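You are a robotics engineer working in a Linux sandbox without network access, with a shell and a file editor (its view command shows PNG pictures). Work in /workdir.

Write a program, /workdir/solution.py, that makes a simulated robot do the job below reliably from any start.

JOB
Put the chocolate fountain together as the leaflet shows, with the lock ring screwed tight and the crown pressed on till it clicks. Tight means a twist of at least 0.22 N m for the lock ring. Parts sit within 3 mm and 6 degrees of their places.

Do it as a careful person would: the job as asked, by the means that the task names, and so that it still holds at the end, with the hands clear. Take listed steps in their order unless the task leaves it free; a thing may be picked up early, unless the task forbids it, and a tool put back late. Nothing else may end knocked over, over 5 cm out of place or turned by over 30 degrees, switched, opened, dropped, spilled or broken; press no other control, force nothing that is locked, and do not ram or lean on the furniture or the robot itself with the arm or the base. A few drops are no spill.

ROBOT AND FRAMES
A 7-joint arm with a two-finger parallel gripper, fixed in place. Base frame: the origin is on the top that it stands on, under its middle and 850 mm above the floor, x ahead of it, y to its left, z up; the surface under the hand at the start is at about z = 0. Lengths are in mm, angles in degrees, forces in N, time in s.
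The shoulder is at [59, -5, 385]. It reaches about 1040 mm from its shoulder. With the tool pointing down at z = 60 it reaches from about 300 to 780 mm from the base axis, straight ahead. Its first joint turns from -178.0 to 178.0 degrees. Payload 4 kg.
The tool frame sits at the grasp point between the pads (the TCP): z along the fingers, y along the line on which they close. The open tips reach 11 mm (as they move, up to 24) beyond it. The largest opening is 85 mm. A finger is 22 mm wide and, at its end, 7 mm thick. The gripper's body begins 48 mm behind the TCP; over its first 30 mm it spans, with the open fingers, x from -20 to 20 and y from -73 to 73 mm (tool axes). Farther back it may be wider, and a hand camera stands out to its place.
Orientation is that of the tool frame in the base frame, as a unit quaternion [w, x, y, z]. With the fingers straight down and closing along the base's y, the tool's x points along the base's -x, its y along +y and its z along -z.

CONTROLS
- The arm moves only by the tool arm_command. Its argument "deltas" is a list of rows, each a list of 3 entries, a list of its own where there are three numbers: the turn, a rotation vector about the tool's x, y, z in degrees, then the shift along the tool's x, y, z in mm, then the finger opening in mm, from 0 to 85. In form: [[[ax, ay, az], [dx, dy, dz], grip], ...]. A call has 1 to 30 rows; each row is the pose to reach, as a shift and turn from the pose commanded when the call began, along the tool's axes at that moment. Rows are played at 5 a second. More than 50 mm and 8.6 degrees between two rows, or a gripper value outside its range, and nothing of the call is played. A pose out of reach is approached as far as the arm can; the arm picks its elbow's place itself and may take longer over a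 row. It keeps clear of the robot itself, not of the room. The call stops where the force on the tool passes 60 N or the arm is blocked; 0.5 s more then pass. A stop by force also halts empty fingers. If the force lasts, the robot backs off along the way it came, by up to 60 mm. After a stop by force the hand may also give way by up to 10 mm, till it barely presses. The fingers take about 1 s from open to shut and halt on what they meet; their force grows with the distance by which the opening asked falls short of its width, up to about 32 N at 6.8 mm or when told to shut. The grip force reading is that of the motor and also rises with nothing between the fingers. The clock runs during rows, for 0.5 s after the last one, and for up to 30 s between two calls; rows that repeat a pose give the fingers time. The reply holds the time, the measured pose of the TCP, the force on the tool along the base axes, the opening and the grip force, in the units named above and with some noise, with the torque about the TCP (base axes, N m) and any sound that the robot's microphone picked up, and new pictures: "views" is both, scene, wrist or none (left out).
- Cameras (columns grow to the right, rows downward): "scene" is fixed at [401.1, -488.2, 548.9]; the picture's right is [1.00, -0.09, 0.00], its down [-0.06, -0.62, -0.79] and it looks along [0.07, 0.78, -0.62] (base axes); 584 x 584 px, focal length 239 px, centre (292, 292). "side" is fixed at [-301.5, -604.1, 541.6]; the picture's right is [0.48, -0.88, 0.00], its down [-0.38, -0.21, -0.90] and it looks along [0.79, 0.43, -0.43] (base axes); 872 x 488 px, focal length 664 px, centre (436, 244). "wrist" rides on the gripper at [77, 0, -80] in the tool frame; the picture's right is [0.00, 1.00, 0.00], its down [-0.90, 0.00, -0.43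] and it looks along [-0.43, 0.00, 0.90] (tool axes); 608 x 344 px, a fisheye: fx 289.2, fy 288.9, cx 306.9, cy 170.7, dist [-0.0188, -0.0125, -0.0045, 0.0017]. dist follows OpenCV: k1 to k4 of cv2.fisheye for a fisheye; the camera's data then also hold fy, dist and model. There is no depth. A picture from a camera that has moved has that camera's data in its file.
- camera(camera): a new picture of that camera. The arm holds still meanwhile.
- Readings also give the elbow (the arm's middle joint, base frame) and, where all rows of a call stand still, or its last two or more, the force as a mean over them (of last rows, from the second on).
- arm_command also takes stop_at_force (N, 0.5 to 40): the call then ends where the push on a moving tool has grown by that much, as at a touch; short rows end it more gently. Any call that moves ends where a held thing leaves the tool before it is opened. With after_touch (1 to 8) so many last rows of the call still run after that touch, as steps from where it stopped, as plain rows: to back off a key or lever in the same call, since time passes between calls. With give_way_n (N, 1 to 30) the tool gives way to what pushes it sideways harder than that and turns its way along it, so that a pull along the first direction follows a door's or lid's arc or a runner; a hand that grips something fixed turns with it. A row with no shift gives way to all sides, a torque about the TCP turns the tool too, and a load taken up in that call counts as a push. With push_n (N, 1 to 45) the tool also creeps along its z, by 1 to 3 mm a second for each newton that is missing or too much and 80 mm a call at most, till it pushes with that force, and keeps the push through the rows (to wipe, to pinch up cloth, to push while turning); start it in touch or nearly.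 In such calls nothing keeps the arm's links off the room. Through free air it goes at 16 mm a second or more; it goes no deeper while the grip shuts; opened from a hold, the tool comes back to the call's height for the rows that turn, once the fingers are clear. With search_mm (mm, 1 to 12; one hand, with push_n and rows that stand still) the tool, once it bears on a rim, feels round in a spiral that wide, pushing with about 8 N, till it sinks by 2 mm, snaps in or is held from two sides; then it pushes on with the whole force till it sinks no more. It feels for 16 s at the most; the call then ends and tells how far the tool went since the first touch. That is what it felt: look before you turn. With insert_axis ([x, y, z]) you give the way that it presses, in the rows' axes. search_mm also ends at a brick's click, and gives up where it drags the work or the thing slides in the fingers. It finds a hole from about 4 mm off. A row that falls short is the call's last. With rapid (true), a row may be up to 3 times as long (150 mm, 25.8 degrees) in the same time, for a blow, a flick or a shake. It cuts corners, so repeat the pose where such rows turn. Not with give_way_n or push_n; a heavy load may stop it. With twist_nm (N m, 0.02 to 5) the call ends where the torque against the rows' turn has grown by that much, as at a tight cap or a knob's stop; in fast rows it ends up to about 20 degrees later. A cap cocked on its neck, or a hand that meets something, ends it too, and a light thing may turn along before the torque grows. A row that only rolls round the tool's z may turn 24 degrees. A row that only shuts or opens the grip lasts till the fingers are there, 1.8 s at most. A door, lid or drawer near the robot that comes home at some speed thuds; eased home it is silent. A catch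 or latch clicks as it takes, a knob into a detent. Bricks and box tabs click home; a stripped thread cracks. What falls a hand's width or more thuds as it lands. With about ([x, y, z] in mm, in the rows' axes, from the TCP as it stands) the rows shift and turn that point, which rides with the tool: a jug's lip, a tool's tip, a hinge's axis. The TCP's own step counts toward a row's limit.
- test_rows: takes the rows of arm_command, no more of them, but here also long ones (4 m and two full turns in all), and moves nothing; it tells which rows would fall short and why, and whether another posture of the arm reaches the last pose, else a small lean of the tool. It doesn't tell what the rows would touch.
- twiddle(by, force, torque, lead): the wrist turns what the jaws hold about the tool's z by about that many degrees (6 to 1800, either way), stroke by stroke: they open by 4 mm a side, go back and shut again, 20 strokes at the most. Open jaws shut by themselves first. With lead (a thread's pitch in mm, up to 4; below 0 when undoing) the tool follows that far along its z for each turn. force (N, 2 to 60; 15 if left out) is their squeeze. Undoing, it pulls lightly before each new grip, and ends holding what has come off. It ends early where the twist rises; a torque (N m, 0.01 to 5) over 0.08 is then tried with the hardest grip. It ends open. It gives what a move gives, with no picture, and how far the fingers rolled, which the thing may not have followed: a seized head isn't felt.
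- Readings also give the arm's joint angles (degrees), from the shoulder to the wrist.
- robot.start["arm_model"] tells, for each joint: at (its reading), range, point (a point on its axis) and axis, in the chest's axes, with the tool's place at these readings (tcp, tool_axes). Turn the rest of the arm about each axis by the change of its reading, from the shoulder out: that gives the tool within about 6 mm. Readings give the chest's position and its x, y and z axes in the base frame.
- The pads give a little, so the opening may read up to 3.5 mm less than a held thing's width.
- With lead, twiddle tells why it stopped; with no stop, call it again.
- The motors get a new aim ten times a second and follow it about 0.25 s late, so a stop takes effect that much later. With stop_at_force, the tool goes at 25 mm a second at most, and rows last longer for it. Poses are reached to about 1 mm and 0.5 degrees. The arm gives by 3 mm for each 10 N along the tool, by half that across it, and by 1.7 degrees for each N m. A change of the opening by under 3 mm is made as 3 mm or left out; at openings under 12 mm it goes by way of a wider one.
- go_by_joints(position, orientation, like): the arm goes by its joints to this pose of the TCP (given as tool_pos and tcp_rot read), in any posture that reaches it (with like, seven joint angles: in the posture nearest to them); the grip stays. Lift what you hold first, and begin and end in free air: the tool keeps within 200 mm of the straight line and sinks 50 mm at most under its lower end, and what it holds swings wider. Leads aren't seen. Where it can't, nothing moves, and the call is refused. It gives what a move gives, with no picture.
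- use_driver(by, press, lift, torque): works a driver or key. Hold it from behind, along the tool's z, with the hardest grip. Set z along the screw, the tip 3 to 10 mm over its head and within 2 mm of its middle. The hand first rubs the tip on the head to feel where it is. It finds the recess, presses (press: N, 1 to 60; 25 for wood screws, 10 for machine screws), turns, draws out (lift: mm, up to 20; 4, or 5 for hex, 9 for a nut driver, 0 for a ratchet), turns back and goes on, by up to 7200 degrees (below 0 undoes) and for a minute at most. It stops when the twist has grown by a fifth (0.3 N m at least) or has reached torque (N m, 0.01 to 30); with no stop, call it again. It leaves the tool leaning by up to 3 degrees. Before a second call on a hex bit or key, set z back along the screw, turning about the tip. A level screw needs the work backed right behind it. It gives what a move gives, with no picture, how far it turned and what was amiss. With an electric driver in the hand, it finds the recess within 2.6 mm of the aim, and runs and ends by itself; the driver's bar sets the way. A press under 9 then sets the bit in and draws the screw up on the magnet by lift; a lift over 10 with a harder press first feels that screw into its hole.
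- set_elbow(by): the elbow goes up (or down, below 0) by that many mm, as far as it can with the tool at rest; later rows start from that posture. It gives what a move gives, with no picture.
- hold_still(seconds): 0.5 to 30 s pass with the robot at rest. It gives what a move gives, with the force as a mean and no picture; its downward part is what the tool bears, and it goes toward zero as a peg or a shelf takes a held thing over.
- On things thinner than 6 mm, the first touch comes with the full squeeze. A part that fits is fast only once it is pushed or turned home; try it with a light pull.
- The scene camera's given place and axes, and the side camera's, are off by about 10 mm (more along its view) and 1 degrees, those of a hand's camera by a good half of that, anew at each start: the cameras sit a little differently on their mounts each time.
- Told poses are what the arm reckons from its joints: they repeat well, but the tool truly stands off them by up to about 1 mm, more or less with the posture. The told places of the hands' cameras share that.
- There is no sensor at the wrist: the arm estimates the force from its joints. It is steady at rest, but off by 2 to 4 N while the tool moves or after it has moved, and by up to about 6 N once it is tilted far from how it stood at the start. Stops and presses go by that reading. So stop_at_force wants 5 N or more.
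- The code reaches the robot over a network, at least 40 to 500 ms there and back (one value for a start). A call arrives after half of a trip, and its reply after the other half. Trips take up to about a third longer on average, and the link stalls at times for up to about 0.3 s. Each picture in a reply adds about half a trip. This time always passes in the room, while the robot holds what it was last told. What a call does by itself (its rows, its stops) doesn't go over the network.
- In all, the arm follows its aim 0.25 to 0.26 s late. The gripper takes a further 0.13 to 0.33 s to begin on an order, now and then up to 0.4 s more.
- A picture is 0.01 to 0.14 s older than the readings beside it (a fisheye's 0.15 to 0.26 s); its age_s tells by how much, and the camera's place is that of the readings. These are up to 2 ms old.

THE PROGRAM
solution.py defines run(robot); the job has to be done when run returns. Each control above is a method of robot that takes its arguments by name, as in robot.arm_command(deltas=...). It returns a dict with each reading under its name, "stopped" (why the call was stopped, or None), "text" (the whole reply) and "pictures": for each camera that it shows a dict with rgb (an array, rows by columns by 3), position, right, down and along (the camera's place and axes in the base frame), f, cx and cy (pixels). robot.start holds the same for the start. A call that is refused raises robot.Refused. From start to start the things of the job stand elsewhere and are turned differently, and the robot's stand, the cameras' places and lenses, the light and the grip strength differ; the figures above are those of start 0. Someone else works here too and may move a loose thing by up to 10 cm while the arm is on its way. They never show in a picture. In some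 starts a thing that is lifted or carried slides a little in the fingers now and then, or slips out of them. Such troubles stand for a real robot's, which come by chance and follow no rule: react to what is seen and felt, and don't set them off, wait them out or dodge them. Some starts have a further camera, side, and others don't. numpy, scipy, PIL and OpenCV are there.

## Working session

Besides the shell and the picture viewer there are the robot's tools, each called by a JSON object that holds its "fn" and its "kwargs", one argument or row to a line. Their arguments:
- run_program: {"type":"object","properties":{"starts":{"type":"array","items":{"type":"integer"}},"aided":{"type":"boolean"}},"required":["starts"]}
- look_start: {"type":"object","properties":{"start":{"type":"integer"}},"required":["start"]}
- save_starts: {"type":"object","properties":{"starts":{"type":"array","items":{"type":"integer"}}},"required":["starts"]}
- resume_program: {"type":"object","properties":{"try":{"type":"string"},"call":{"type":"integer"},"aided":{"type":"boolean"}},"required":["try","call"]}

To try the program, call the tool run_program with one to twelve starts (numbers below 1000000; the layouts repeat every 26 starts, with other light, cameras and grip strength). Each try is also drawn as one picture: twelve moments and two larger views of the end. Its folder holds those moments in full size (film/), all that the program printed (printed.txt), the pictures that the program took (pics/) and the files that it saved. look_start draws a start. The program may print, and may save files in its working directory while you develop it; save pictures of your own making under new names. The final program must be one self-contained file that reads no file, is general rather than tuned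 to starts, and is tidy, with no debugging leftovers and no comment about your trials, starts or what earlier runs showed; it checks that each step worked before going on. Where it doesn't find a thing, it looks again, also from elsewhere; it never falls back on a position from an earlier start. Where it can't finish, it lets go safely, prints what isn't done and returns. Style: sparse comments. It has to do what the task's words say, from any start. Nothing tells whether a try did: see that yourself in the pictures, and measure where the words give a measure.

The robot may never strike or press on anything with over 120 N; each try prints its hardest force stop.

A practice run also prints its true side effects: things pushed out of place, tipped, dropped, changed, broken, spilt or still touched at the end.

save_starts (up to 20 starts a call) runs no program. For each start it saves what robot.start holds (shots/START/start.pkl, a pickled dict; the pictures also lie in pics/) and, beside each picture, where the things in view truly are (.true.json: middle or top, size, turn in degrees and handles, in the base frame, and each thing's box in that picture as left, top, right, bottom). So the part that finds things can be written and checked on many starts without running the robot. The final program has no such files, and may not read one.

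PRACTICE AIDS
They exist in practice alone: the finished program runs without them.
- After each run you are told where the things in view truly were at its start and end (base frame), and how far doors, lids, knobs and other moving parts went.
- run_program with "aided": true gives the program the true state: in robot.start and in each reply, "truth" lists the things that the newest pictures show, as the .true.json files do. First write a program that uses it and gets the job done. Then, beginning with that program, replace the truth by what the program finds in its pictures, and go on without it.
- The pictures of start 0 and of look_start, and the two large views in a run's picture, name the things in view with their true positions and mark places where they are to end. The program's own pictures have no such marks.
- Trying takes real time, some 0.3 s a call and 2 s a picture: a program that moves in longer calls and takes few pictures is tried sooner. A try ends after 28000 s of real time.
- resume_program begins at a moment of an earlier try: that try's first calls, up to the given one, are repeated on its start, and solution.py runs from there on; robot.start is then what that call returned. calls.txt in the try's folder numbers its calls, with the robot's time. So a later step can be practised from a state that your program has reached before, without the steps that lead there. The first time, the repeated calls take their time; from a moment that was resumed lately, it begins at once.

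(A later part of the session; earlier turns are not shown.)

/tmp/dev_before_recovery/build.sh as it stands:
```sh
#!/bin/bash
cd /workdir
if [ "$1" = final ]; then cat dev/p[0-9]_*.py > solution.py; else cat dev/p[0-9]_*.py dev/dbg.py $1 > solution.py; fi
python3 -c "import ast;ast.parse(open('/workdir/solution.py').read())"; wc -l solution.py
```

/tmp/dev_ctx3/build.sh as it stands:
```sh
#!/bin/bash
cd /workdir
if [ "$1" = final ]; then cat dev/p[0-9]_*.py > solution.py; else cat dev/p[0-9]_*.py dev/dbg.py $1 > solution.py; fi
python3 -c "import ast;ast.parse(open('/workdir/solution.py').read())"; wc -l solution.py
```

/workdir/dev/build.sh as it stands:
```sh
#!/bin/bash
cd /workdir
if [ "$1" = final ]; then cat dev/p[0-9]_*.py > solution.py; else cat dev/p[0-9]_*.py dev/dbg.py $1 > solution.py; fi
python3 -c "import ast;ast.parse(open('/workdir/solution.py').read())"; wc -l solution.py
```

```bash
cd /workdir; cat dev/p0_head.py dev/p1_shapes.py dev/p7_arm.py; cat dev/dbg.py
```

```text
"""Builds the chocolate fountain: basin, lock ring, auger, column, three tiers, crown.

All parts are solids of revolution. They are found and measured with the hand camera,
by their edges; lengths are in mm and angles in degrees.
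"""
import copy
import math
from collections import namedtuple
from contextlib import suppress
from functools import cached_property, partial
from itertools import product

import cv2
import numpy as np
from scipy.optimize import least_squares
from scipy.spatial.transform import Rotation

UP = np.array([0.0, 0.0, 1.0])
CAMERA_AT = np.array([77.0, 0.0, -80.0])
CAMERA_TILT = 25.5


class Trouble(Exception):
    """A step did not work; it may be tried again."""


def unit(v):
    v = np.asarray(v, float)
    return v / np.linalg.norm(v, axis=-1, keepdims=True)


def turn(vector):
    return cv2.Rodrigues(np.radians(np.asarray(vector, float)))[0]


def turn_of(matrix):
    return Rotation.from_matrix(matrix).as_rotvec(degrees=True)


def level(angle):
    return np.array([math.cos(math.radians(angle)), math.sin(math.radians(angle)), 0.0])


def upright(axis):
    """The shortest turn that takes the vertical to this axis."""
    return turn(level(math.degrees(math.atan2(axis[1], axis[0])) + 90) * lean_of(axis))


def lean_of(axis):
    return math.degrees(math.atan2(math.hypot(*axis[:2]), axis[2]))


def hand_frame(heading, lean=0.0, roll=0.0):
    """Fingers down and leaning toward the heading, on which side the camera is."""
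    return turn(UP * heading) @ turn([0, -lean, 0]) @ np.diag([1.0, -1.0, -1.0]) @ turn([roll, 0, 0])


def tip_length(gap):
    """How far the finger tips reach beyond the TCP at this opening."""
    return 24.2 - 55.0 * (1 - math.sqrt(1 - ((gap / 2 - 5) / 57) ** 2))


def pose_of(reading):
    w, x, y, z = reading["tcp_rot"]
    return np.array(reading["tool_pos"], float), Rotation.from_quat([x, y, z, w]).as_matrix()


# ---------------------------------------------------------------- parts

class Shape:
    """A section as (radius, height) corners, with the rims and walls whose outlines show as edges.

    The part is searched for by its `marks`, with its foot at the heights `stands_at`; fallen, it leans by `lies_at`.
    Within the radius `bowl` it is open from above.
    """
    CELL = 0.25

    def __init__(self, name, section, rims, walls=(), marks=None, stands_at=(1,), lies_at=(), bowl=math.inf):
        self.name, self.section, self.rims, self.walls = name, np.array(section, float), rims, walls
        self.marks, self.stands_at, self.lies_at, self.bowl = marks or rims, stands_at, lies_at, bowl
        self.radius, self.height = self.section.max(0)
        self.tall = self.height > 100
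        cells = np.zeros((int(self.height / self.CELL) + 3, int(self.radius / self.CELL) + 3), np.uint8)
        cv2.fillPoly(cells, [np.round(self.section / self.CELL + [0, 1]).astype(np.int32)], 1)
        self.cells = cv2.erode(cells, np.ones((5, 5), np.uint8))

    def holds(self, radius, height):
        rows, columns = self.cells.shape
        return self.cells[np.clip(height / self.CELL + 1.5, 0, rows - 1).astype(int),
                          np.clip(radius / self.CELL + 0.5, 0, columns - 1).astype(int)] > 0


def tier_shape(name, skirt, collar, bore, shoulder, top):
    dome = [(collar + (skirt - collar) * s, shoulder - (shoulder - 1.5) * s ** 2.4) for s in (1, 0.8, 0.6, 0.3, 0)]
    section = [(skirt, 0), *dome, (collar, top), (bore, top), (bore, top - 14), (skirt - 8, 0)]
    rims = [(skirt, 0.4), (collar, top), (bore, top), (bore + 0.2, top - 13.8), (collar, shoulder), (skirt - 2.8, 0)]
    return Shape(name, section, rims, [(collar, shoulder, collar, top)], rims[:4], lies_at=(180,))


BASE = Shape("base", [(0, 0), (73, 0), (68.4, 60), (66.3, 67), (63, 70), (20.8, 70), (20.8, 90), (20, 95),
                      (17.5, 95), (17.5, 78), (0, 78)],
             [(63, 70.4), (20.8, 70.4), (20.1, 94.6), (17.5, 94.8)],
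             [(72.7, 0, 68.2, 60), (20.8, 70, 20.8, 92)], stands_at=(0,))
BASIN = Shape("basin", [(21.3, 0), (80, 0), (86.5, 6), (91, 36), (88, 36), (83.5, 7), (78, 3), (21.3, 3)],
              [(91, 36), (88.1, 36), (21.4, 3)], stands_at=(0,), bowl=82)
RING = Shape("lock ring", [(21.3, 0), (29, 0), (29, 14), (21.3, 14)],
             [(29, 14), (21.3, 14), (29.3, 0.8), (21.3, 0.8)], [(29.6, 0, 29.6, 14)], [(29, 14), (21.3, 14)],
             lies_at=(90,))
AUGER = Shape("auger", [(0, 0), (12, 0), (12, 30), (12, 60), (12, 90), (12, 122), (5.2, 122), (5.2, 140), (0, 140)],
              [(5.2, 140), (11.7, 0.5)], [(11.7, 0, 11.7, 20), (12.4, 22, 12.4, 120), (5.3, 123, 5.3, 140)],
              [(5.2, 140), (5.2, 140), (12, 120), (12, 82), (12, 0)], stands_at=(0, 8), lies_at=(90,))
COLUMN = Shape("column", [(13, 0), (16, 0), (16, 17), (25, 17), (25, 49.5), (22, 49.5), (22, 82.5), (19, 82.5),
                          (19, 113), (16, 113), (16, 144), (13, 144)],
               [(15.85, 144), (12.8, 144), (12.8, 0), (25, 17), (25, 49.5), (21.8, 82.6), (18.7, 113)],
               [(16, 0, 16, 17), (25, 17, 25, 49), (22, 50, 22, 82), (19, 83, 19, 113), (16, 113, 16, 144)],
               [(15.85, 144), (12.8, 144), (12.8, 144), (25, 17), (22, 82)], stands_at=(0, 8), lies_at=(95,))
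LARGE = tier_shape("large tier", 62, 25.85, 22.2, 21.2, 32)
MEDIUM = tier_shape("medium tier", 50, 22.8, 19.2, 18.1, 29)
SMALL = tier_shape("small tier", 38, 19.85, 16.2, 16.5, 27)
CROWN = Shape("crown", [(17, 0), (20, 0), (20, 12), (24, 20), (20.8, 20), (13.4, 12.6), (17, 11)],
              [(24, 20), (20.8, 20), (13.4, 12.6), (20.3, 0), (17, 0)], [(20.2, 0, 20.2, 12), (20.2, 12, 24, 20)],
              [(24, 20), (20.8, 20), (13.4, 12.6)], lies_at=(80, 180))


class Solid:
    """A part where it stands."""

    def __init__(self, shape, foot, axis=UP):
        self.shape, self.foot, self.axis = shape, np.array(foot, float), unit(axis)
        self.axes = upright(self.axis)
        self.middle = self.at(shape.height / 2)

    def at(self, height):
        return self.foot + self.axis * height

    def world(self, points):
        return points @ self.axes.T + self.foot

    def local(self, points):
        return (points - self.foot) @ self.axes

    def moved(self, shift, tilt=(0, 0)):
        """Shifted, and tilted about its top."""
        axis = turn(self.axes @ [*tilt, 0]) @ self.axis
        return Solid(self.shape, self.at(self.shape.height) + shift - axis * self.shape.height, axis)

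    @cached_property
    def skin(self):
        """Points on the corners of its section, all round."""
        return self.world(np.array([level(angle) * r + UP * z for angle in range(0, 360, 20) for r, z in self.shape.section]))

    @property
    def bottom(self):
        return self.skin[:, 2].min()

    @cached_property
    def posts(self):
        """Upright tubes that cover it, as x, y, inner and outer radius, and top."""
        bowl, slope = self.shape.bowl, math.hypot(*self.axis[:2])
        return [(*self.at(z)[:2], bowl if r > bowl else -r, r, self.at(z)[2] + r * slope) for r, z in self.shape.section]

    def overlaps(self, other):
        x, y, z = self.local(other.skin).T
        return self.shape.holds(np.hypot(x, y), z).mean() > 0.15

    def hides(self, points, eye):
        start, way = self.local(points), unit(eye - points) @ self.axes
        size = math.hypot(self.shape.radius, self.shape.height / 2)
        nearest = ((UP * self.shape.height / 2 - start) * way).sum(1)
        steps = np.maximum(nearest - size, 1.2)[:, None] + np.arange(0, 2 * size, 1.2)
        x, y, z = (start[:, k, None] + way[:, k, None] * steps for k in range(3))
        return self.shape.holds(np.hypot(x, y), z).any(1)

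    def outline(self, eye, spacing):
        """Points on the rims and wall outlines, in the part's axes, and the directions of these lines."""
        eye = self.local(eye)
        points, ways = [], []
        for radius, height in self.shape.rims:
            angle = np.linspace(0, 2 * np.pi, max(16, min(120, int(2 * np.pi * radius / spacing))), endpoint=False)
            points.append(np.column_stack([radius * np.cos(angle), radius * np.sin(angle), 0 * angle + height]))
            ways.append(np.column_stack([-np.sin(angle), np.cos(angle), 0 * angle]))
        for r0, z0, r1, z1 in self.shape.walls:
            slope = (r1 - r0) / (z1 - z0)
            facing = (r0 + slope * (eye[2] - z0)) / max(np.hypot(*eye[:2]), 1e-6)
            for side in (-1, 1) if abs(facing) < 0.8 else ():
                out = level(math.degrees(math.atan2(eye[1], eye[0]) + side * math.acos(facing)))
                rise = np.arange(1.5, z1 - z0 - 1, spacing)[:, None]
                points.append(out * (r0 + slope * rise) + UP * (z0 + rise))
                ways.append(np.tile(out * slope + UP, (len(rise), 1)))
        return np.vstack(points), np.vstack(ways)


# ---------------------------------------------------------------- the arm

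class Arm:
    """`place` and `axes` are the tool's pose as read; `aim` is the commanded pose, from which rows count."""

    def __init__(self, robot):
        self.robot, self.grip, self.clicked = robot, 85.0, False
        self.note(robot.start)

    def note(self, reading, aim=None, trust=0.35):
        self.reading, self.gap = reading, reading["finger_gap"]
        self.clicked |= "snap" in reading.get("text", "")
        self.place, self.axes = pose_of(reading)
        place, axes = aim or (self.place, self.axes)
        shift, spin = self.place - place, turn_of(axes.T @ self.axes)
        if reading.get("stopped") or np.linalg.norm(shift) > 1.5 or np.linalg.norm(spin) > 0.7:
            trust = 1.0
        self.aim = place + shift * trust, axes @ turn(spin * trust)
        return reading

    @property
    def joints(self):
        told = np.array(self.reading["joint angles"])
        options = [solve(self.place, self.axes, told[2], bend) for bend in (1, -1)]
        return min((q for q in options if q is not None), key=lambda q: np.abs(q - told).max(), default=told)

    def stay(self, rows=2, **options):
        return self.note(self.robot.arm_command(deltas=[[[0, 0, 0], [0, 0, 0], self.grip]] * rows, **options), self.aim, 0)

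        if abs(opening - self.grip) > 0.5:
            self.grip = float(np.clip(opening, 0, 85))
            self.stay(1)

    def move(self, place, axes=None, step=25.0, spin_step=6.0, **options):
        """Goes straight to a pose; False if it was stopped."""
        axes = self.aim[1] if axes is None else axes
        while True:
            start, facing = self.aim
            shift, spin = facing.T @ (place - start), turn_of(facing.T @ axes)
            count = 1 + int(max(np.linalg.norm(shift) / step, np.linalg.norm(spin) / spin_step))
            shares = np.arange(1, min(count, 30) + 1) / count
            rows = [[(spin * share).tolist(), (shift * share).tolist(), self.grip] for share in shares]
            end = start + facing @ shift * shares[-1], facing @ turn(spin * shares[-1])
            if self.note(self.robot.arm_command(deltas=rows, **options), end)["stopped"]:
                return False
            if count <= 30 or np.linalg.norm(self.place - end[0]) > 6:
                return np.linalg.norm(place - self.place) < 6

    def shift(self, by, **options):
        return self.move(self.aim[0] + by, **options)

    def hop(self, joints, halvings=2):
        """Goes to a posture by the joints; a hop that is refused is made in halves, and at last in a straight line."""
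        place, axes, _ = forward(joints)
        x, y, z, w = Rotation.from_matrix(axes).as_quat().tolist()
        try:
            reading = self.robot.go_by_joints(position=place.tolist(), orientation=[w, x, y, z], like=joints.tolist())
            stopped = self.note(reading, (place, axes))["stopped"]
        except self.robot.Refused:
            if halvings:
                self.hop((self.joints + joints) / 2, halvings - 1)
                self.hop(joints, halvings - 1)
                return
            stopped = not self.move(place, axes, stop_at_force=20)
        if stopped:
            raise Trouble("the arm was stopped on its way")

    def follow(self, way):
        """Follows joint angles in as few hops as keep close to them."""
        while len(way) > 1:
            tips = np.array([forward(joints)[0] for joints in way])
            last = next(k for k in range(len(way) - 1, 0, -1) if k == 1 or (
                np.abs(way[k] - way[0]).max() < 60
                and np.linalg.norm([forward(q)[0] for q in np.linspace(way[0], way[k], k + 1)] - tips[:k + 1],
                                   axis=1).max() < 7))
            if np.abs(way[last] - way[0]).max() > 0.3:
                self.hop(way[last])
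            way = way[last:]


# ================= debugging wrapper (not part of the final program)
import pickle as _pk, time as _tm, traceback as _tb
np.set_printoptions(suppress=True, precision=1, linewidth=200)
_SKIP = ('time','tool_pos','tcp_rot','contact_force','torque','finger_gap','grip_force','joint angles','elbow','chest position','chest axes','mean force',"joints allow a turn about the tool's z of")
_state = dict(n=0, views=[], job=None, truth={})
class _Spy:
    def __init__(s, r): s._r = r; s.start = r.start; s.Refused = r.Refused
    def __getattr__(s, name):
        def call(**kw):
            try: r = getattr(s._r, name)(**kw)
            except s.Refused as e:
                _state['n'] += 1; print('   REFUSED', name, e, np.array(kw.get('like', [0])), _state['job'].arm.reading['joint angles']); raise
            _state['n'] += 1
            for t in r.get('truth', []): _state['truth'][t['name']] = t
            extra = ' | '.join(l for l in r['text'].split('\n') if l.split(':')[0] not in _SKIP)
            if 'wrist' in r.get('pictures', {}): extra = ''
            o = {k: v for k, v in kw.items() if k not in ('deltas', 'position', 'orientation', 'like', 'insert_axis')}
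            j = _state['job']; hs = ''
            if j is not None and 'tool_pos' in r and r.get('truth'):
                P, A = pose_of(r)
                if j.held:
                    for t in r['truth']:
                        if j.held.shape.name.split()[0] in t['name']: hs = f"H{(np.array(t['centre']) - P) @ A} tilt {t['tilt']}"
                if name == 'twiddle' or 'push_n' in kw or _state.get('loud'):
                    hs += f" T{r['torque']} roll {math.degrees(math.atan2(A[1,0],A[0,0])):.2f} " + str([(t['name'][-4:], t['yaw'], t['foot_top_z'][0]) for t in r['truth'] if t['name'][-4:] in ('ring', 'base', 'rown')])
            extra = hs + ' ' + extra
            print(f"   #{_state['n']} {name[:5]} {len(kw.get('deltas', []))} {o or ''} t{r['time']} p{r.get('tool_pos')} F{r.get('contact_force')} gap {r.get('finger_gap')} q3 {r.get('joint angles',[0]*3)[2]} {extra[:420]}")
            return r
        return call
def _wrap(owner, name, show=None):
    f = getattr(owner, name)
    def g(self, *a, **k):
        print(f"> {name} {' '.join(x.name for x in a if isinstance(x, Shape))}")
        out = f(self, *a, **k)
        if show: print('  ', name, '=', show(self, out, *a))
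        return out
    setattr(owner, name, g)
def _s(p): return f"{p.shape.name} foot {p.foot} tilt {p.axis[:2]*57.3}"
_fit0, _tog0, _look0 = fit, fit_together, Job.look
def fit(views, solid, *a, **k):
    f = _fit0(views, solid, *a, **k)
    if _state['job'].parts and len(views) <= 2 and len(_state['views']) > 14 and not _state.get('quiet'):
        print(f"     fit v{[v.index for v in views]} {_s(f.solid)} moved {f.solid.foot - solid.foot} sup {f.support:.2f} n {f.count}")
        _state['views'][views[-1].index]['fits'].append((f.solid.shape.name, f.solid.foot, f.solid.axis, f.support))
    return f
def fit_together(view, solids, *a, **k):
    shift, sup, n = _tog0(view, solids, *a, **k)
    print(f"     together v{view.index} base {solids[0].foot + shift} moved {shift} sup {sup:.2f} n {n}")
    _state['views'][view.index]['stack'] = [(s.shape.name, s.foot + shift, s.axis) for s in solids]
    return shift, sup, n
_id0 = identify
def identify(*a, **k):
    _state['quiet'] = True
    out = _id0(*a, **k); _state['quiet'] = False
    print('     identify', [_s(p) for p in out.values()] if len(out) < 4 else len(out))
    return out
def _look(self):
    v = _look0(self); v.index = len(_state['views']); r = dict(self.arm.reading)
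    _state['views'].append(dict(reading=r, error=self.error.copy(), fits=[], stack=[], call=_state['n']))
    if self.held and r.get('truth'):
        print('     truth', [(t['name'], t['centre'], t['tilt'], t['foot_top_z']) for t in r['truth'] if self.held.shape.name.split()[0] in t['name']])
    return v
Job.look = _look
for _n in [n for n in vars(Job) if n in 'take put_on screw_ring press_crown tighten put_down tip_over let_go withdraw'.split()]: _wrap(Job, _n)
_wrap(Job, 'survey', lambda j, o: f"{np.round(j.error,2).tolist()} " + '; '.join(f'{p.shape.name} {p.foot}' for p in j.parts.values()))
_wrap(Job, 'plan_grasp', lambda j, o, *a: f"pad {o[0].pad} z {o[0].axes[:,2]*10} x {o[0].axes[:,0]*10} w {o[0].width} turning {o[0].spare} q {o[2]}")
def _true(shape):
    t = [t for k, t in _state['truth'].items() if shape.name.split()[0] in k]
    return t[0] if t else None
def _quiet(name, show):
    f = getattr(Job, name)
    def g(self, *a):
        _state['quiet'] = True
        try: out = f(self, *a)
        finally: _state['quiet'] = False
        print('  ', name, '=', show(self, out, *a)); return out
    setattr(Job, name, g)
def _loc(j, out, views, shape, area, askew):
    t = _true(shape)
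    _state['views'][views[-1].index].setdefault('locate', []).append(dict(shape=shape.name, views=[v.index for v in views], area=area, askew=askew, parts={s.name: (p.foot, p.axis) for s, p in j.parts.items()}, truth=t))
    return f"v{views[0].index}-{views[-1].index} " + '; '.join(f"{evidence(f):.1f}/{f.support:.2f} {f.solid.middle} lean {lean_of(f.solid.axis):.0f}" for f in out[:3]) + (f" TRUE {t['centre']} tilt {t['tilt']} rel {np.array(t['centre']) - j.parts[BASE].foot}" if t else '')
_quiet('locate', _loc)
_quiet('find_fountain', lambda j, o: f"{j.parts[BASE].foot} TRUE {_true(BASE)}")
_wrap(Job, 'search')
_wrap(Job, 'lower', lambda j, o, shape, origin: (o, round(j.held_height(origin) - STEPS[shape].seat, 1) if j.held else None))
_mh0 = Job.measure_held
def _mh(self, view):
    _state['quiet'] = True; before = out_of_tool(self.held, *view.tool)
    try: p = _mh0(self, view)
    finally: _state['quiet'] = False; _state['views'][view.index]['held'] = (before.shape.name, before.foot, before.axis); _state['views'][view.index]['stack'] = [(s.shape.name, s.foot, s.axis) for s in self.fountain()]
    f = _fit0([view], p, 1, 0.1, 0.1, self.fountain())
    print(f"     held v{view.index} {_s(p)} moved {p.foot - before.foot} sup {f.support:.2f} n {f.count}")
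    _state['views'][view.index]['fits'].append((p.shape.name, p.foot, p.axis, f.support))
    return p
Job.measure_held = _mh
def _loud(name):
    f = getattr(Job, name)
    def g(self, *a):
        _state['loud'] = True
        try: return f(self, *a)
        finally: _state['loud'] = False
    setattr(Job, name, g)
_loud('screw_ring'); _loud('press_crown')
_init0 = Job.__init__
def _init(self, robot): _init0(self, robot); _state['job'] = self
Job.__init__ = _init
_tinit = Trouble.__init__
def _ti(self, *a): print('!! TROUBLE', *a); Exception.__init__(self, *a)
Trouble.__init__ = _ti
_run0 = run
for _n in 'survey mount screw_ring press_crown'.split():
    def _g(self, *a, _f=getattr(Job, _n)):
        try: return _f(self, *a)
        except Trouble: raise
        except Exception: print(_tb.format_exc()[-1500:]); raise
    setattr(Job, _n, _g)
def run(robot):
    t0 = _tm.process_time()
    try: _run0(_Spy(robot))
    except Exception: print(_tb.format_exc()[-900:])
    finally:
        _pk.dump(_state['views'], open('views.pkl', 'wb'))
        print('cpu', round(_tm.process_time() - t0), 'views', len(_state['views']))
        print('\n' * 3 + ' ' * 3000)
```

```bash
cd /workdir; sed -n 300,338p dev/p8_job.py; echo; cut -c1-220 runs/037_start3/printed.txt | grep -v '^   #' | sed -n 1,90p
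```

```text
                    options.append((cost + leads[0] - lead, joints))
            cost, joints = cheapest(options)
            if joints is not None:
                return cost + 3 * lean, beside(joints, UP * LIFT)
        return math.inf, None

    def plan_grasp(self, part):
        """The best grip, the part as the hand will then hold it, and the joint angles above it."""
        shape, best = part.shape, (math.inf, None)
        slope = math.degrees(math.atan2(part.axis[1], part.axis[0]))
        for price, grip in (*mounting_grips(shape), *spare_grips(part)):
            body, options = body_of(grip.opening), []
            for heading in range(0, 360, 15) if price < best[0] else ():
                place, axes = grasp_pose(part, grip, slope + heading)
                if axes[2, 2] < -0.4 and abs(axes[2, 1]) < 0.8:
                    cost, joints = self.room.posture(place, axes, (LIFT, 2.5 * LIFT), body, (shape,))
                    if joints is not None:
                        options.append((cost + price, joints, into_tool(part, place, axes), away(axes)))
            for cost, joints, held, up in sorted(options, key=lambda option: option[0])[:1 if grip.spare else 3]:
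                above = beside(joints, up * LIFT)
                if cost < best[0] and play(above) > 0:
                    cost += (self.plan_rest if grip.spare else self.plan_seat)(held, grip.opening, joints)[0]
                    best = cheapest([best, (cost, (grip, held, above))])
        if best[1] is None:
            raise Trouble(f"the {shape.name} cannot be reached")
        return best[1]

    # ---- taking a part

    def take(self, shape):
        arm, part = self.arm, self.parts[shape]
        self.grip, held, above = self.plan_grasp(part)
        self.travel(above, 200)
        arm.set_grip(self.grip.opening)
        standing = lean_of(part.axis) < 5 and not self.over_fountain(part)
        rise, doubt = 0.3 if shape.tall and standing else 1.0, 0.0 if standing else 0.1
        views = [self.look()]
        found = fit(views, part, 7 if standing else 3, rise, 1.0, self.others(shape))
        if found.support < 0.42 - doubt:

> survey 
     identify ['base foot [609.3 155.4   1.4] tilt [-0. -0.]', 'basin foot [795.5 175.5   0.6] tilt [-0.  0.]']
     identify 9
   survey = [-3.99, -1.13, 1.92, -0.03, -0.27, -0.03] medium tier [298.2 199.6   1. ]; base [611.9 155.2   0.5]; large tier [443.5 202.7   1.5]; basin [798.  175.7   0.5]; lock ring [546.3  19.2   0.9]; small tier [422.3
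> take basin
> plan_grasp 
   plan_grasp = pad [ 0.  87.4 22. ] z [ 0.  -1.5 -9.9] x [10.  0.  0.] w 4 turning False q [23.3 71.3  0.  41.9  8.6 63.5 21.1]
     fit v[14] basin foot [798.4 174.3   0.6] tilt [ 0.1 -0. ] moved [ 0.3 -1.3  0. ] sup 0.68 n 246
     fit v[15] basin foot [798.6 174.4   0.4] tilt [ 0.1 -0. ] moved [ 0.3  0.1 -0.1] sup 0.60 n 222
     fit v[14, 15] basin foot [798.5 174.4   0.4] tilt [ 0.  -0.1] moved [ 0.2  0.1 -0.1] sup 0.64 n 467
> put_on basin
     truth [('fountain basin', [611.0, 157.0, 154.0], 0, [135.0, 172.0])]
     held v16 basin foot [610.1 155.6 136.3] tilt [0.1 0.3] moved [-2.2  0.1  0.1] sup 0.60 n 202
     together v16 base [611.8 154.7   0.1] moved [-0.2 -0.4 -0.4] sup 0.77 n 56
     truth [('fountain basin', [611.0, 155.0, 130.0], 0, [111.0, 149.0])]
     held v17 basin foot [611.1 154.  112.7] tilt [-0.4  0. ] moved [ 0.1 -0.3  0.2] sup 0.67 n 197
     together v17 base [611.9 155.3  -0. ] moved [ 0.1  0.6 -0.1] sup 0.64 n 78
> lower basin
   lower = (True, np.float64(0.5))
     together v18 base [612.  154.8  -0.5] moved [ 0.1 -0.5 -0.4] sup 0.74 n 151
     fit v[18] basin foot [611.8 155.6  70.5] tilt [0.1 0. ] moved [-0.2  0.8  1. ] sup 0.67 n 226
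> take lock ring
> plan_grasp 
   plan_grasp = pad [-0. -0. -2.] z [2.6 0.  9.7] x [-9.7  0.   2.6] w 58 turning True q [ 10.8  48.5  20.  113.  -74.5  23.4 -78.4]
     fit v[19] lock ring foot [546.8  18.8  14.9] tilt [-0.2  0. ] moved [ 0.5 -0.4  0. ] sup 0.60 n 272
     fit v[20] lock ring foot [546.9  19.5  15. ] tilt [-0.2  0. ] moved [0.1 0.6 0.1] sup 0.61 n 331
     fit v[19, 20] lock ring foot [546.1  18.8  15.7] tilt [-0.3 -0. ] moved [-0.7 -0.1  0.8] sup 0.58 n 604
> put_down 
> let_go lock ring
> search lock ring
   locate = v21-25 6.0/0.57 [546.2  18.3   6.8] lean 0; 1.8/0.70 [653.7 233.6  29.7] lean 90 TRUE [547.0, 19.0, 7.0] tilt 0 rel [ -65.  -135.8    7.5]
   locate = v26-30 6.4/0.59 [546.2  18.3   6.8] lean 0; 1.5/0.52 [594.6  67.5  31. ] lean 79 TRUE [547.0, 19.0, 7.0] tilt 0 rel [ -65.  -135.8    7.5]
> take lock ring
> plan_grasp 
   plan_grasp = pad [-0. -0. -2.] z [2.6 0.  9.7] x [-9.7  0.   2.6] w 58 turning True q [  9.2  49.1  20.  111.3 -70.3  26.5 -71.7]
     fit v[31] lock ring foot [547.2  20.1  13.9] tilt [ 0.  -0.3] moved [1.  1.7 0.1] sup 0.64 n 272
     fit v[32] lock ring foot [546.9  19.8  15. ] tilt [ 0.  -0.3] moved [-0.3 -0.3  1.1] sup 0.61 n 333
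     fit v[31, 32] lock ring foot [546.3  19.4  15.4] tilt [ 0.1 -0.5] moved [-0.9 -0.7  1.5] sup 0.62 n 604
> put_down 
> let_go lock ring
> search lock ring
   locate = v33-37 6.5/0.60 [545.6  18.4   6.6] lean 0; 1.9/0.71 [647.9 237.1  29.9] lean 90 TRUE [547.0, 19.0, 7.0] tilt 0 rel [ -65.  -135.8    7.5]
   locate = v38-42 6.1/0.58 [545.6  18.6   6.6] lean 1; 1.6/0.52 [588.3  68.3  29.6] lean 79 TRUE [547.0, 19.0, 7.0] tilt 0 rel [ -65.  -135.8    7.5]
> take lock ring
> plan_grasp 
   plan_grasp = pad [-0. -0. -2.] z [2.6 0.  9.7] x [-9.7  0.   2.6] w 58 turning True q [ 11.1  48.7  20.  112.3 -70.8  23.4 -78.1]
     fit v[43] lock ring foot [546.8  20.2  13.9] tilt [-1.1 -0.9] moved [1.1 1.5 0.3] sup 0.62 n 270
     fit v[44] lock ring foot [545.6  19.3  16. ] tilt [-1.1 -0.9] moved [-1.2 -0.8  2.1] sup 0.59 n 328
     fit v[43, 44] lock ring foot [545.6  19.3  16. ] tilt [-0.5 -0.5] moved [-1.2 -0.9  2. ] sup 0.63 n 609
> put_down 
> let_go lock ring
> search lock ring
   locate = v45-49 6.0/0.57 [545.7  18.3   6.9] lean 0; 1.6/0.63 [675.8 212.   29.8] lean 90 TRUE [547.0, 19.0, 7.0] tilt 0 rel [ -65.  -135.8    7.5]
   locate = v50-54 6.1/0.58 [545.8  18.3   6.4] lean 1 TRUE [547.0, 19.0, 7.0] tilt 0 rel [ -65.  -135.8    7.5]
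> take lock ring
> plan_grasp 
   plan_grasp = pad [-0. -0. -2.] z [2.6 0.  9.7] x [-9.7  0.   2.6] w 58 turning True q [  9.9  48.8  20.  113.1 -76.2  24.7 -68.4]
     fit v[55] lock ring foot [547.1  20.4  13.7] tilt [ 0.9 -0. ] moved [1.4 2.1 0.3] sup 0.57 n 272
     fit v[56] lock ring foot [547.5  20.5  14. ] tilt [ 0.9 -0. ] moved [0.4 0.1 0.3] sup 0.59 n 323
     fit v[55, 56] lock ring foot [546.6  20.   14.8] tilt [-0.2  0.1] moved [-0.5 -0.4  1. ] sup 0.62 n 602
> put_down 
> let_go lock ring
> search lock ring
   locate = v57-61 6.3/0.59 [545.2  17.6   6.9] lean 0; 1.8/0.74 [649.3 236.3  29.8] lean 90 TRUE [546.0, 19.0, 7.0] tilt 0 rel [ -66.  -135.8    7.5]
   locate = v62-66 6.3/0.58 [545.1  17.6   6.9] lean 0; 1.4/0.49 [590.8  68.6  30.4] lean 80 TRUE [546.0, 19.0, 7.0] tilt 0 rel [ -66.  -135.8    7.5]
> take lock ring
> plan_grasp 
   plan_grasp = pad [-0. -0. -2.] z [2.6 0.  9.7] x [-9.7  0.   2.6] w 58 turning True q [  8.3  49.3  20.  110.4 -68.1  28.3 -68.4]
     fit v[67] lock ring foot [546.4  19.9  14. ] tilt [-0.  -0.5] moved [1.3 2.3 0.1] sup 0.63 n 271
     fit v[68] lock ring foot [545.5  19.1  15.3] tilt [-0.  -0.5] moved [-0.9 -0.8  1.3] sup 0.64 n 329
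     fit v[67, 68] lock ring foot [546.   19.5  14.8] tilt [-0.2 -0.5] moved [-0.5 -0.4  0.8] sup 0.63 n 597
> put_down 
> let_go lock ring
> search lock ring
   locate = v69-73 5.9/0.57 [545.5  17.6   6.7] lean 0; 2.4/0.84 [647.8 237.1  30. ] lean 90 TRUE [546.0, 19.0, 7.0] tilt 0 rel [ -66.  -135.8    7.5]
   locate = v74-78 5.8/0.57 [545.4  17.5   6.6] lean 1; 1.2/0.46 [582.8  69.8  29.9] lean 79 TRUE [546.0, 19.0, 7.0] tilt 0 rel [ -66.  -135.8    7.5]
> take lock ring
> plan_grasp 
   plan_grasp = pad [-0. -0. -2.] z [2.6 0.  9.7] x [-9.7  0.   2.6] w 58 turning True q [ 11.   48.7  20.  111.7 -68.6  23.6 -84.3]
     fit v[79] lock ring foot [546.5  19.5  13.9] tilt [-0.7  0.2] moved [1.  1.9 0.3] sup 0.61 n 272
     fit v[80] lock ring foot [546.3  19.1  14.9] tilt [-0.7  0.2] moved [-0.2 -0.4  0.9] sup 0.60 n 328
     fit v[79, 80] lock ring foot [545.8  19.   15.1] tilt [-0.3 -0. ] moved [-0.7 -0.5  1.2] sup 0.60 n 601
> put_down 
> let_go lock ring
> search lock ring
   locate = v81-85 5.9/0.57 [545.4  18.3   6.8] lean 0; 1.8/0.76 [666.8 221.3  30. ] lean 90 TRUE [547.0, 19.0, 7.0] tilt 0 rel [ -65.  -135.8    7.5]
   locate = v86-90 6.1/0.58 [545.2  18.4   6.6] lean 1 TRUE [547.0, 19.0, 7.0] tilt 0 rel [ -65.  -135.8    7.5]
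> take lock ring
> plan_grasp 
   plan_grasp = pad [-0. -0. -2.] z [2.6 0.  9.7] x [-9.7  0.   2.6] w 58 turning True q [ 10.1  49.   20.  110.7 -66.6  25.7 -78.8]
```

```bash
cd /workdir; cp -r dev /tmp/dev_ctx4; dev/build.sh final; python3 -m pyflakes solution.py 2>/dev/null | head
```

```text
1548 solution.py
```

{"fn": "run_program", "kwargs": {
  "starts": [1040,1041,1042,1043,1044,1045,1046,1047,1048,1049],
  "aided": false
}}

```text
start 1040: the program ran to its end; ended at 707 s after 358 calls; force stops 0; side effects: none; picture: runs/038_start1040/film.png
truly, at the start (base frame, mm): fountain base middle [436.0, -216.0, 48.0], turned -3.0 degrees; fountain basin middle [244.0, -194.0, 18.0], turned 3.0 degrees; fountain auger middle [100.0, -263.0, 78.0], turned 0.0 degrees; fountain column middle [100.0, -173.0, 80.0], turned 0.0 degrees; large fountain tier middle [623.0, -203.0, 18.0], turned 5.0 degrees; medium fountain tier middle [796.0, -299.0, 16.0], turned 49.0 degrees; small fountain tier middle [712.0, 51.0, 14.0], turned 169.0 degrees; lock ring middle [533.0, -75.0, 8.0], turned -160.0 degrees; fountain crown middle [767.0, -185.0, 12.0], turned -83.0 degrees; yellow sugar rose middle [6.0, -273.0, 30.0], turned 0.0 degrees; cake pillar middle [27.0, -213.0, 70.0], turned 0.0 degrees; cake pillar middle [-25.0, -213.0, 70.0], turned 0.0 degrees; yellow sugar rose middle [-56.0, -273.0, 30.0], turned 0.0 degrees
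truly, at the end (base frame, mm): fountain base middle [435.0, -216.0, 48.0], turned -1.0 degrees; fountain basin middle [435.0, -212.0, 88.0], turned -19.0 degrees; fountain auger middle [435.0, -211.0, 148.0], turned 102.0 degrees; fountain column middle [435.0, -211.0, 150.0], turned 80.0 degrees; large fountain tier middle [435.0, -211.0, 126.0], turned 25.0 degrees; medium fountain tier middle [436.0, -211.0, 160.0], turned -11.0 degrees; small fountain tier middle [435.0, -211.0, 191.0], turned 149.0 degrees; lock ring middle [435.0, -212.0, 80.0], turned 148.0 degrees; fountain crown middle [435.0, -211.0, 222.0], turned -103.0 degrees; fountain leaflet middle [392.0, 107.0, 133.0], turned 0.0 degrees
Once more, as the large tier is not where it was.
The fountain is put together.

start 1041: the program ran to its end; ended at 693 s after 326 calls; force stops 0; side effects: none; picture: runs/038_start1041/film.png
truly, at the start (base frame, mm): fountain base middle [442.0, -225.0, 48.0], turned 4.0 degrees; fountain basin middle [240.0, -190.0, 18.0], turned 0.0 degrees; fountain auger middle [100.0, -263.0, 78.0], turned 0.0 degrees; fountain column middle [100.0, -173.0, 80.0], turned 0.0 degrees; large fountain tier middle [620.0, -220.0, 18.0], turned -2.0 degrees; medium fountain tier middle [784.0, -264.0, 17.0], turned 137.0 degrees; small fountain tier middle [677.0, -85.0, 16.0], turned -59.0 degrees; lock ring middle [419.0, -77.0, 7.0], turned 102.0 degrees; fountain crown middle [761.0, 30.0, 10.0], turned 12.0 degrees; fountain leaflet middle [468.0, 114.0, 133.0], turned 1.0 degrees
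truly, at the end (base frame, mm): fountain base middle [442.0, -225.0, 48.0], turned 1.0 degrees; fountain basin middle [443.0, -222.0, 88.0], turned -19.0 degrees; fountain auger middle [442.0, -221.0, 148.0], turned 101.0 degrees; fountain column middle [443.0, -221.0, 150.0], turned 80.0 degrees; large fountain tier middle [443.0, -222.0, 126.0], turned -42.0 degrees; medium fountain tier middle [442.0, -222.0, 160.0], turned 177.0 degrees; small fountain tier middle [442.0, -222.0, 191.0], turned -58.0 degrees; lock ring middle [442.0, -221.0, 80.0], turned 91.0 degrees; fountain crown middle [443.0, -221.0, 222.0], turned -14.0 degrees; fountain leaflet middle [468.0, 114.0, 133.0], turned 1.0 degrees
The fountain is put together.

start 1042: the program ran to its end; ended at 875 s after 378 calls; force stops 0; side effects: none; picture: runs/038_start1042/film.png
truly, at the start (base frame, mm): fountain base middle [618.0, 23.0, 48.0], turned -177.0 degrees; fountain basin middle [805.0, 69.0, 18.0], turned -178.0 degrees; fountain auger middle [950.0, 113.0, 78.0], turned 180.0 degrees; fountain column middle [759.0, -97.0, 72.0], turned 1.0 degrees; large fountain tier middle [438.0, 83.0, 18.0], turned 180.0 degrees; medium fountain tier middle [277.0, 118.0, 17.0], turned 27.0 degrees; small fountain tier middle [327.0, -148.0, 14.0], turned -73.0 degrees; lock ring middle [454.0, -28.0, 9.0], turned -94.0 degrees; fountain crown middle [376.0, -24.0, 12.0], turned 88.0 degrees; fountain leaflet middle [695.0, -251.0, 133.0], turned 177.0 degrees
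truly, at the end (base frame, mm): fountain base middle [618.0, 23.0, 48.0], turned 180.0 degrees; fountain basin middle [619.0, 19.0, 88.0], turned 161.0 degrees; fountain auger middle [618.0, 19.0, 148.0], turned 116.0 degrees; fountain column middle [618.0, 19.0, 150.0], turned 22.0 degrees; large fountain tier middle [619.0, 20.0, 126.0], turned -160.0 degrees; medium fountain tier middle [618.0, 19.0, 160.0], turned -36.0 degrees; small fountain tier middle [618.0, 19.0, 191.0], turned -14.0 degrees; lock ring middle [618.0, 19.0, 80.0], turned -27.0 degrees; fountain crown middle [618.0, 19.0, 222.0], turned 168.0 degrees; fountain leaflet middle [695.0, -251.0, 133.0], turned 177.0 degrees
Once more, as the arm was stopped on its way.
The fountain is put together.

start 1043: the program ran to its end; ended at 775 s after 318 calls; force stops 0; side effects: none; picture: runs/038_start1043/film.png
truly, at the start (base frame, mm): fountain base middle [612.0, 160.0, 48.0], turned -178.0 degrees; fountain basin middle [799.0, 176.0, 18.0], turned -178.0 degrees; fountain auger middle [950.0, 213.0, 78.0], turned 180.0 degrees; fountain column middle [667.0, -14.0, 72.0], turned 140.0 degrees; large fountain tier middle [444.0, 202.0, 18.0], turned -105.0 degrees; medium fountain tier middle [299.0, 199.0, 17.0], turned 179.0 degrees; small fountain tier middle [423.0, -15.0, 15.0], turned -1.0 degrees; lock ring middle [547.0, 19.0, 7.0], turned 115.0 degrees; fountain crown middle [311.0, 83.0, 12.0], turned 57.0 degrees
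truly, at the end (base frame, mm): fountain base middle [612.0, 160.0, 48.0], turned -178.0 degrees; fountain basin middle [613.0, 156.0, 88.0], turned 163.0 degrees; fountain auger middle [613.0, 156.0, 148.0], turned -119.0 degrees; fountain column middle [613.0, 156.0, 150.0], turned 160.0 degrees; large fountain tier middle [613.0, 156.0, 126.0], turned -85.0 degrees; medium fountain tier middle [613.0, 156.0, 160.0], turned -161.0 degrees; small fountain tier middle [613.0, 156.0, 191.0], turned 39.0 degrees; lock ring middle [613.0, 156.0, 80.0], turned 106.0 degrees; fountain crown middle [613.0, 156.0, 222.0], turned 117.0 degrees; fountain leaflet middle [609.0, -169.0, 133.0], turned -180.0 degrees
The fountain is put together.

start 1044: the program ran to its end; ended at 682 s after 322 calls; force stops 0; side effects: none; picture: runs/038_start1044/film.png
truly, at the start (base frame, mm): fountain base middle [433.0, -206.0, 48.0], turned 2.0 degrees; fountain basin middle [238.0, -144.0, 18.0], turned -1.0 degrees; fountain auger middle [100.0, -263.0, 78.0], turned 0.0 degrees; fountain column middle [100.0, -173.0, 80.0], turned 0.0 degrees; large fountain tier middle [605.0, -232.0, 18.0], turned 172.0 degrees; medium fountain tier middle [755.0, -228.0, 17.0], turned -2.0 degrees; small fountain tier middle [609.0, -65.0, 15.0], turned 95.0 degrees; lock ring middle [407.0, -50.0, 7.0], turned -25.0 degrees; fountain crown middle [762.0, -119.0, 12.0], turned -109.0 degrees
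truly, at the end (base frame, mm): fountain base middle [433.0, -206.0, 48.0], turned 2.0 degrees; fountain basin middle [433.0, -203.0, 88.0], turned -37.0 degrees; fountain auger middle [433.0, -202.0, 148.0], turned 110.0 degrees; fountain column middle [433.0, -202.0, 150.0], turned 80.0 degrees; large fountain tier middle [433.0, -202.0, 126.0], turned 152.0 degrees; medium fountain tier middle [434.0, -202.0, 160.0], turned -61.0 degrees; small fountain tier middle [433.0, -202.0, 191.0], turned 76.0 degrees; lock ring middle [433.0, -202.0, 80.0], turned -34.0 degrees; fountain crown middle [433.0, -202.0, 222.0], turned -130.0 degrees; fountain leaflet middle [364.0, 132.0, 133.0], turned 0.0 degrees
The fountain is put together.

start 1045: the program ran to its end; ended at 768 s after 365 calls; force stops 0; side effects: none; picture: runs/038_start1045/film.png
truly, at the start (base frame, mm): fountain base middle [395.0, -207.0, 48.0], turned 0.0 degrees; fountain basin middle [201.0, -176.0, 18.0], turned 9.0 degrees; fountain auger middle [50.0, -263.0, 78.0], turned 0.0 degrees; fountain column middle [50.0, -173.0, 80.0], turned 0.0 degrees; large fountain tier middle [562.0, -233.0, 18.0], turned 0.0 degrees; medium fountain tier middle [769.0, -238.0, 17.0], turned 135.0 degrees; small fountain tier middle [643.0, -130.0, 16.0], turned 0.0 degrees; lock ring middle [628.0, -34.0, 7.0], turned 46.0 degrees; fountain crown middle [437.0, -76.0, 10.0], turned 168.0 degrees; fountain leaflet middle [352.0, 110.0, 133.0], turned 2.0 degrees
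truly, at the end (base frame, mm): fountain base middle [395.0, -208.0, 48.0], turned -2.0 degrees; fountain basin middle [396.0, -203.0, 88.0], turned -34.0 degrees; fountain auger middle [396.0, -203.0, 148.0], turned 110.0 degrees; fountain column middle [395.0, -203.0, 150.0], turned 79.0 degrees; large fountain tier middle [396.0, -203.0, 126.0], turned -20.0 degrees; medium fountain tier middle [395.0, -203.0, 160.0], turned 175.0 degrees; small fountain tier middle [395.0, -203.0, 191.0], turned -38.0 degrees; lock ring middle [395.0, -204.0, 80.0], turned 30.0 degrees; fountain crown middle [395.0, -203.0, 222.0], turned -169.0 degrees; fountain leaflet middle [352.0, 110.0, 133.0], turned 2.0 degrees
Once more, as the small tier is not between the fingers.
The fountain is put together.

start 1046: the program ran to its end; ended at 637 s after 320 calls; force stops 0; side effects: none; picture: runs/038_start1046/film.png
truly, at the start (base frame, mm): fountain base middle [437.0, -205.0, 48.0], turned -4.0 degrees; fountain basin middle [238.0, -180.0, 18.0], turned 3.0 degrees; fountain auger middle [100.0, -263.0, 78.0], turned 0.0 degrees; fountain column middle [100.0, -173.0, 80.0], turned 0.0 degrees; large fountain tier middle [630.0, -223.0, 18.0], turned -2.0 degrees; medium fountain tier middle [779.0, -189.0, 17.0], turned 176.0 degrees; small fountain tier middle [607.0, -77.0, 16.0], turned -119.0 degrees; lock ring middle [468.0, -58.0, 7.0], turned 40.0 degrees; fountain crown middle [687.0, 28.0, 10.0], turned -89.0 degrees; fountain leaflet middle [410.0, 110.0, 133.0], turned 2.0 degrees
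truly, at the end (base frame, mm): fountain base middle [437.0, -205.0, 48.0], turned -4.0 degrees; fountain basin middle [437.0, -201.0, 88.0], turned -17.0 degrees; fountain auger middle [437.0, -200.0, 148.0], turned 110.0 degrees; fountain column middle [438.0, -200.0, 150.0], turned 80.0 degrees; large fountain tier middle [438.0, -200.0, 126.0], turned -41.0 degrees; medium fountain tier middle [437.0, -200.0, 160.0], turned -144.0 degrees; small fountain tier middle [437.0, -200.0, 191.0], turned -139.0 degrees; lock ring middle [437.0, -201.0, 80.0], turned 30.0 degrees; fountain crown middle [438.0, -200.0, 222.0], turned -109.0 degrees; fountain leaflet middle [410.0, 110.0, 133.0], turned 2.0 degrees
The fountain is put together.

start 1047: the program ran to its end; ended at 663 s after 313 calls; force stops 0; side effects: none; picture: runs/038_start1047/film.png
truly, at the start (base frame, mm): fountain base middle [437.0, -222.0, 48.0], turned 5.0 degrees; fountain basin middle [240.0, -206.0, 18.0], turned -1.0 degrees; fountain auger middle [100.0, -263.0, 78.0], turned 0.0 degrees; fountain column middle [305.0, -40.0, 72.0], turned -1.0 degrees; large fountain tier middle [627.0, -218.0, 18.0], turned 18.0 degrees; medium fountain tier middle [781.0, -173.0, 17.0], turned 80.0 degrees; small fountain tier middle [778.0, -19.0, 14.0], turned 85.0 degrees; lock ring middle [399.0, -57.0, 7.0], turned -86.0 degrees; fountain crown middle [688.0, 6.0, 10.0], turned 10.0 degrees; yellow sugar rose middle [6.0, -273.0, 30.0], turned 0.0 degrees; cake pillar middle [27.0, -213.0, 70.0], turned 0.0 degrees; cake pillar middle [-25.0, -213.0, 70.0], turned 0.0 degrees; yellow sugar rose middle [-56.0, -273.0, 30.0], turned 0.0 degrees
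truly, at the end (base frame, mm): fountain base middle [437.0, -222.0, 48.0], turned 4.0 degrees; fountain basin middle [437.0, -218.0, 88.0], turned -17.0 degrees; fountain auger middle [436.0, -218.0, 148.0], turned 100.0 degrees; fountain column middle [437.0, -218.0, 150.0], turned 40.0 degrees; large fountain tier middle [436.0, -218.0, 126.0], turned -22.0 degrees; medium fountain tier middle [437.0, -219.0, 160.0], turned 20.0 degrees; small fountain tier middle [436.0, -219.0, 191.0], turned 105.0 degrees; lock ring middle [436.0, -218.0, 80.0], turned -98.0 degrees; fountain crown middle [437.0, -218.0, 222.0], turned -11.0 degrees; fountain leaflet middle [419.0, 110.0, 133.0], turned -2.0 degrees
The fountain is put together.

start 1048: the program ran to its end; ended at 702 s after 328 calls; force stops 0; side effects: none; picture: runs/038_start1048/film.png
truly, at the start (base frame, mm): fountain base middle [440.0, -234.0, 48.0], turned 6.0 degrees; fountain basin middle [241.0, -195.0, 18.0], turned -2.0 degrees; fountain auger middle [100.0, -263.0, 78.0], turned 0.0 degrees; fountain column middle [100.0, -173.0, 80.0], turned 0.0 degrees; large fountain tier middle [614.0, -241.0, 18.0], turned -2.0 degrees; medium fountain tier middle [798.0, -210.0, 17.0], turned -110.0 degrees; small fountain tier middle [655.0, -109.0, 16.0], turned -62.0 degrees; lock ring middle [392.0, -62.0, 7.0], turned 7.0 degrees; fountain crown middle [764.0, -85.0, 12.0], turned -50.0 degrees; cake pillar middle [27.0, -213.0, 70.0], turned 0.0 degrees
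truly, at the end (base frame, mm): fountain base middle [440.0, -234.0, 48.0], turned 6.0 degrees; fountain basin middle [440.0, -230.0, 88.0], turned -26.0 degrees; fountain auger middle [440.0, -229.0, 148.0], turned 101.0 degrees; fountain column middle [440.0, -230.0, 150.0], turned 79.0 degrees; large fountain tier middle [440.0, -230.0, 126.0], turned -23.0 degrees; medium fountain tier middle [440.0, -230.0, 160.0], turned -70.0 degrees; small fountain tier middle [441.0, -230.0, 191.0], turned -103.0 degrees; lock ring middle [440.0, -230.0, 80.0], turned -102.0 degrees; fountain crown middle [440.0, -230.0, 222.0], turned -71.0 degrees; fountain leaflet middle [351.0, 117.0, 133.0], turned 1.0 degrees
The fountain is put together.

start 1049: the program ran to its end; ended at 631 s after 324 calls; force stops 0; side effects: none; picture: runs/038_start1049/film.png
truly, at the start (base frame, mm): fountain base middle [441.0, -176.0, 48.0], turned -173.0 degrees; fountain basin middle [234.0, -214.0, 18.0], turned 0.0 degrees; fountain auger middle [100.0, -263.0, 78.0], turned 0.0 degrees; fountain column middle [100.0, -173.0, 80.0], turned 0.0 degrees; large fountain tier middle [612.0, -233.0, 18.0], turned 0.0 degrees; medium fountain tier middle [742.0, -238.0, 17.0], turned 1.0 degrees; small fountain tier middle [751.0, -14.0, 14.0], turned 129.0 degrees; lock ring middle [583.0, -122.0, 9.0], turned 93.0 degrees; fountain crown middle [765.0, -123.0, 12.0], turned -129.0 degrees; cake pillar middle [27.0, -213.0, 70.0], turned 0.0 degrees; yellow sugar rose middle [6.0, -273.0, 30.0], turned 0.0 degrees; cake pillar middle [-25.0, -213.0, 70.0], turned 0.0 degrees
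truly, at the end (base frame, mm): fountain base middle [446.0, -177.0, 48.0], turned -172.0 degrees; fountain basin middle [446.0, -181.0, 88.0], turned 1.0 degrees; fountain auger middle [446.0, -180.0, 148.0], turned 117.0 degrees; fountain column middle [446.0, -181.0, 150.0], turned 79.0 degrees; large fountain tier middle [446.0, -180.0, 126.0], turned -20.0 degrees; medium fountain tier middle [446.0, -181.0, 160.0], turned 41.0 degrees; small fountain tier middle [446.0, -181.0, 191.0], turned 151.0 degrees; lock ring middle [446.0, -181.0, 80.0], turned 36.0 degrees; fountain crown middle [446.0, -181.0, 222.0], turned -152.0 degrees; fountain leaflet middle [386.0, 71.0, 133.0], turned -1.0 degrees
The fountain is put together.
```

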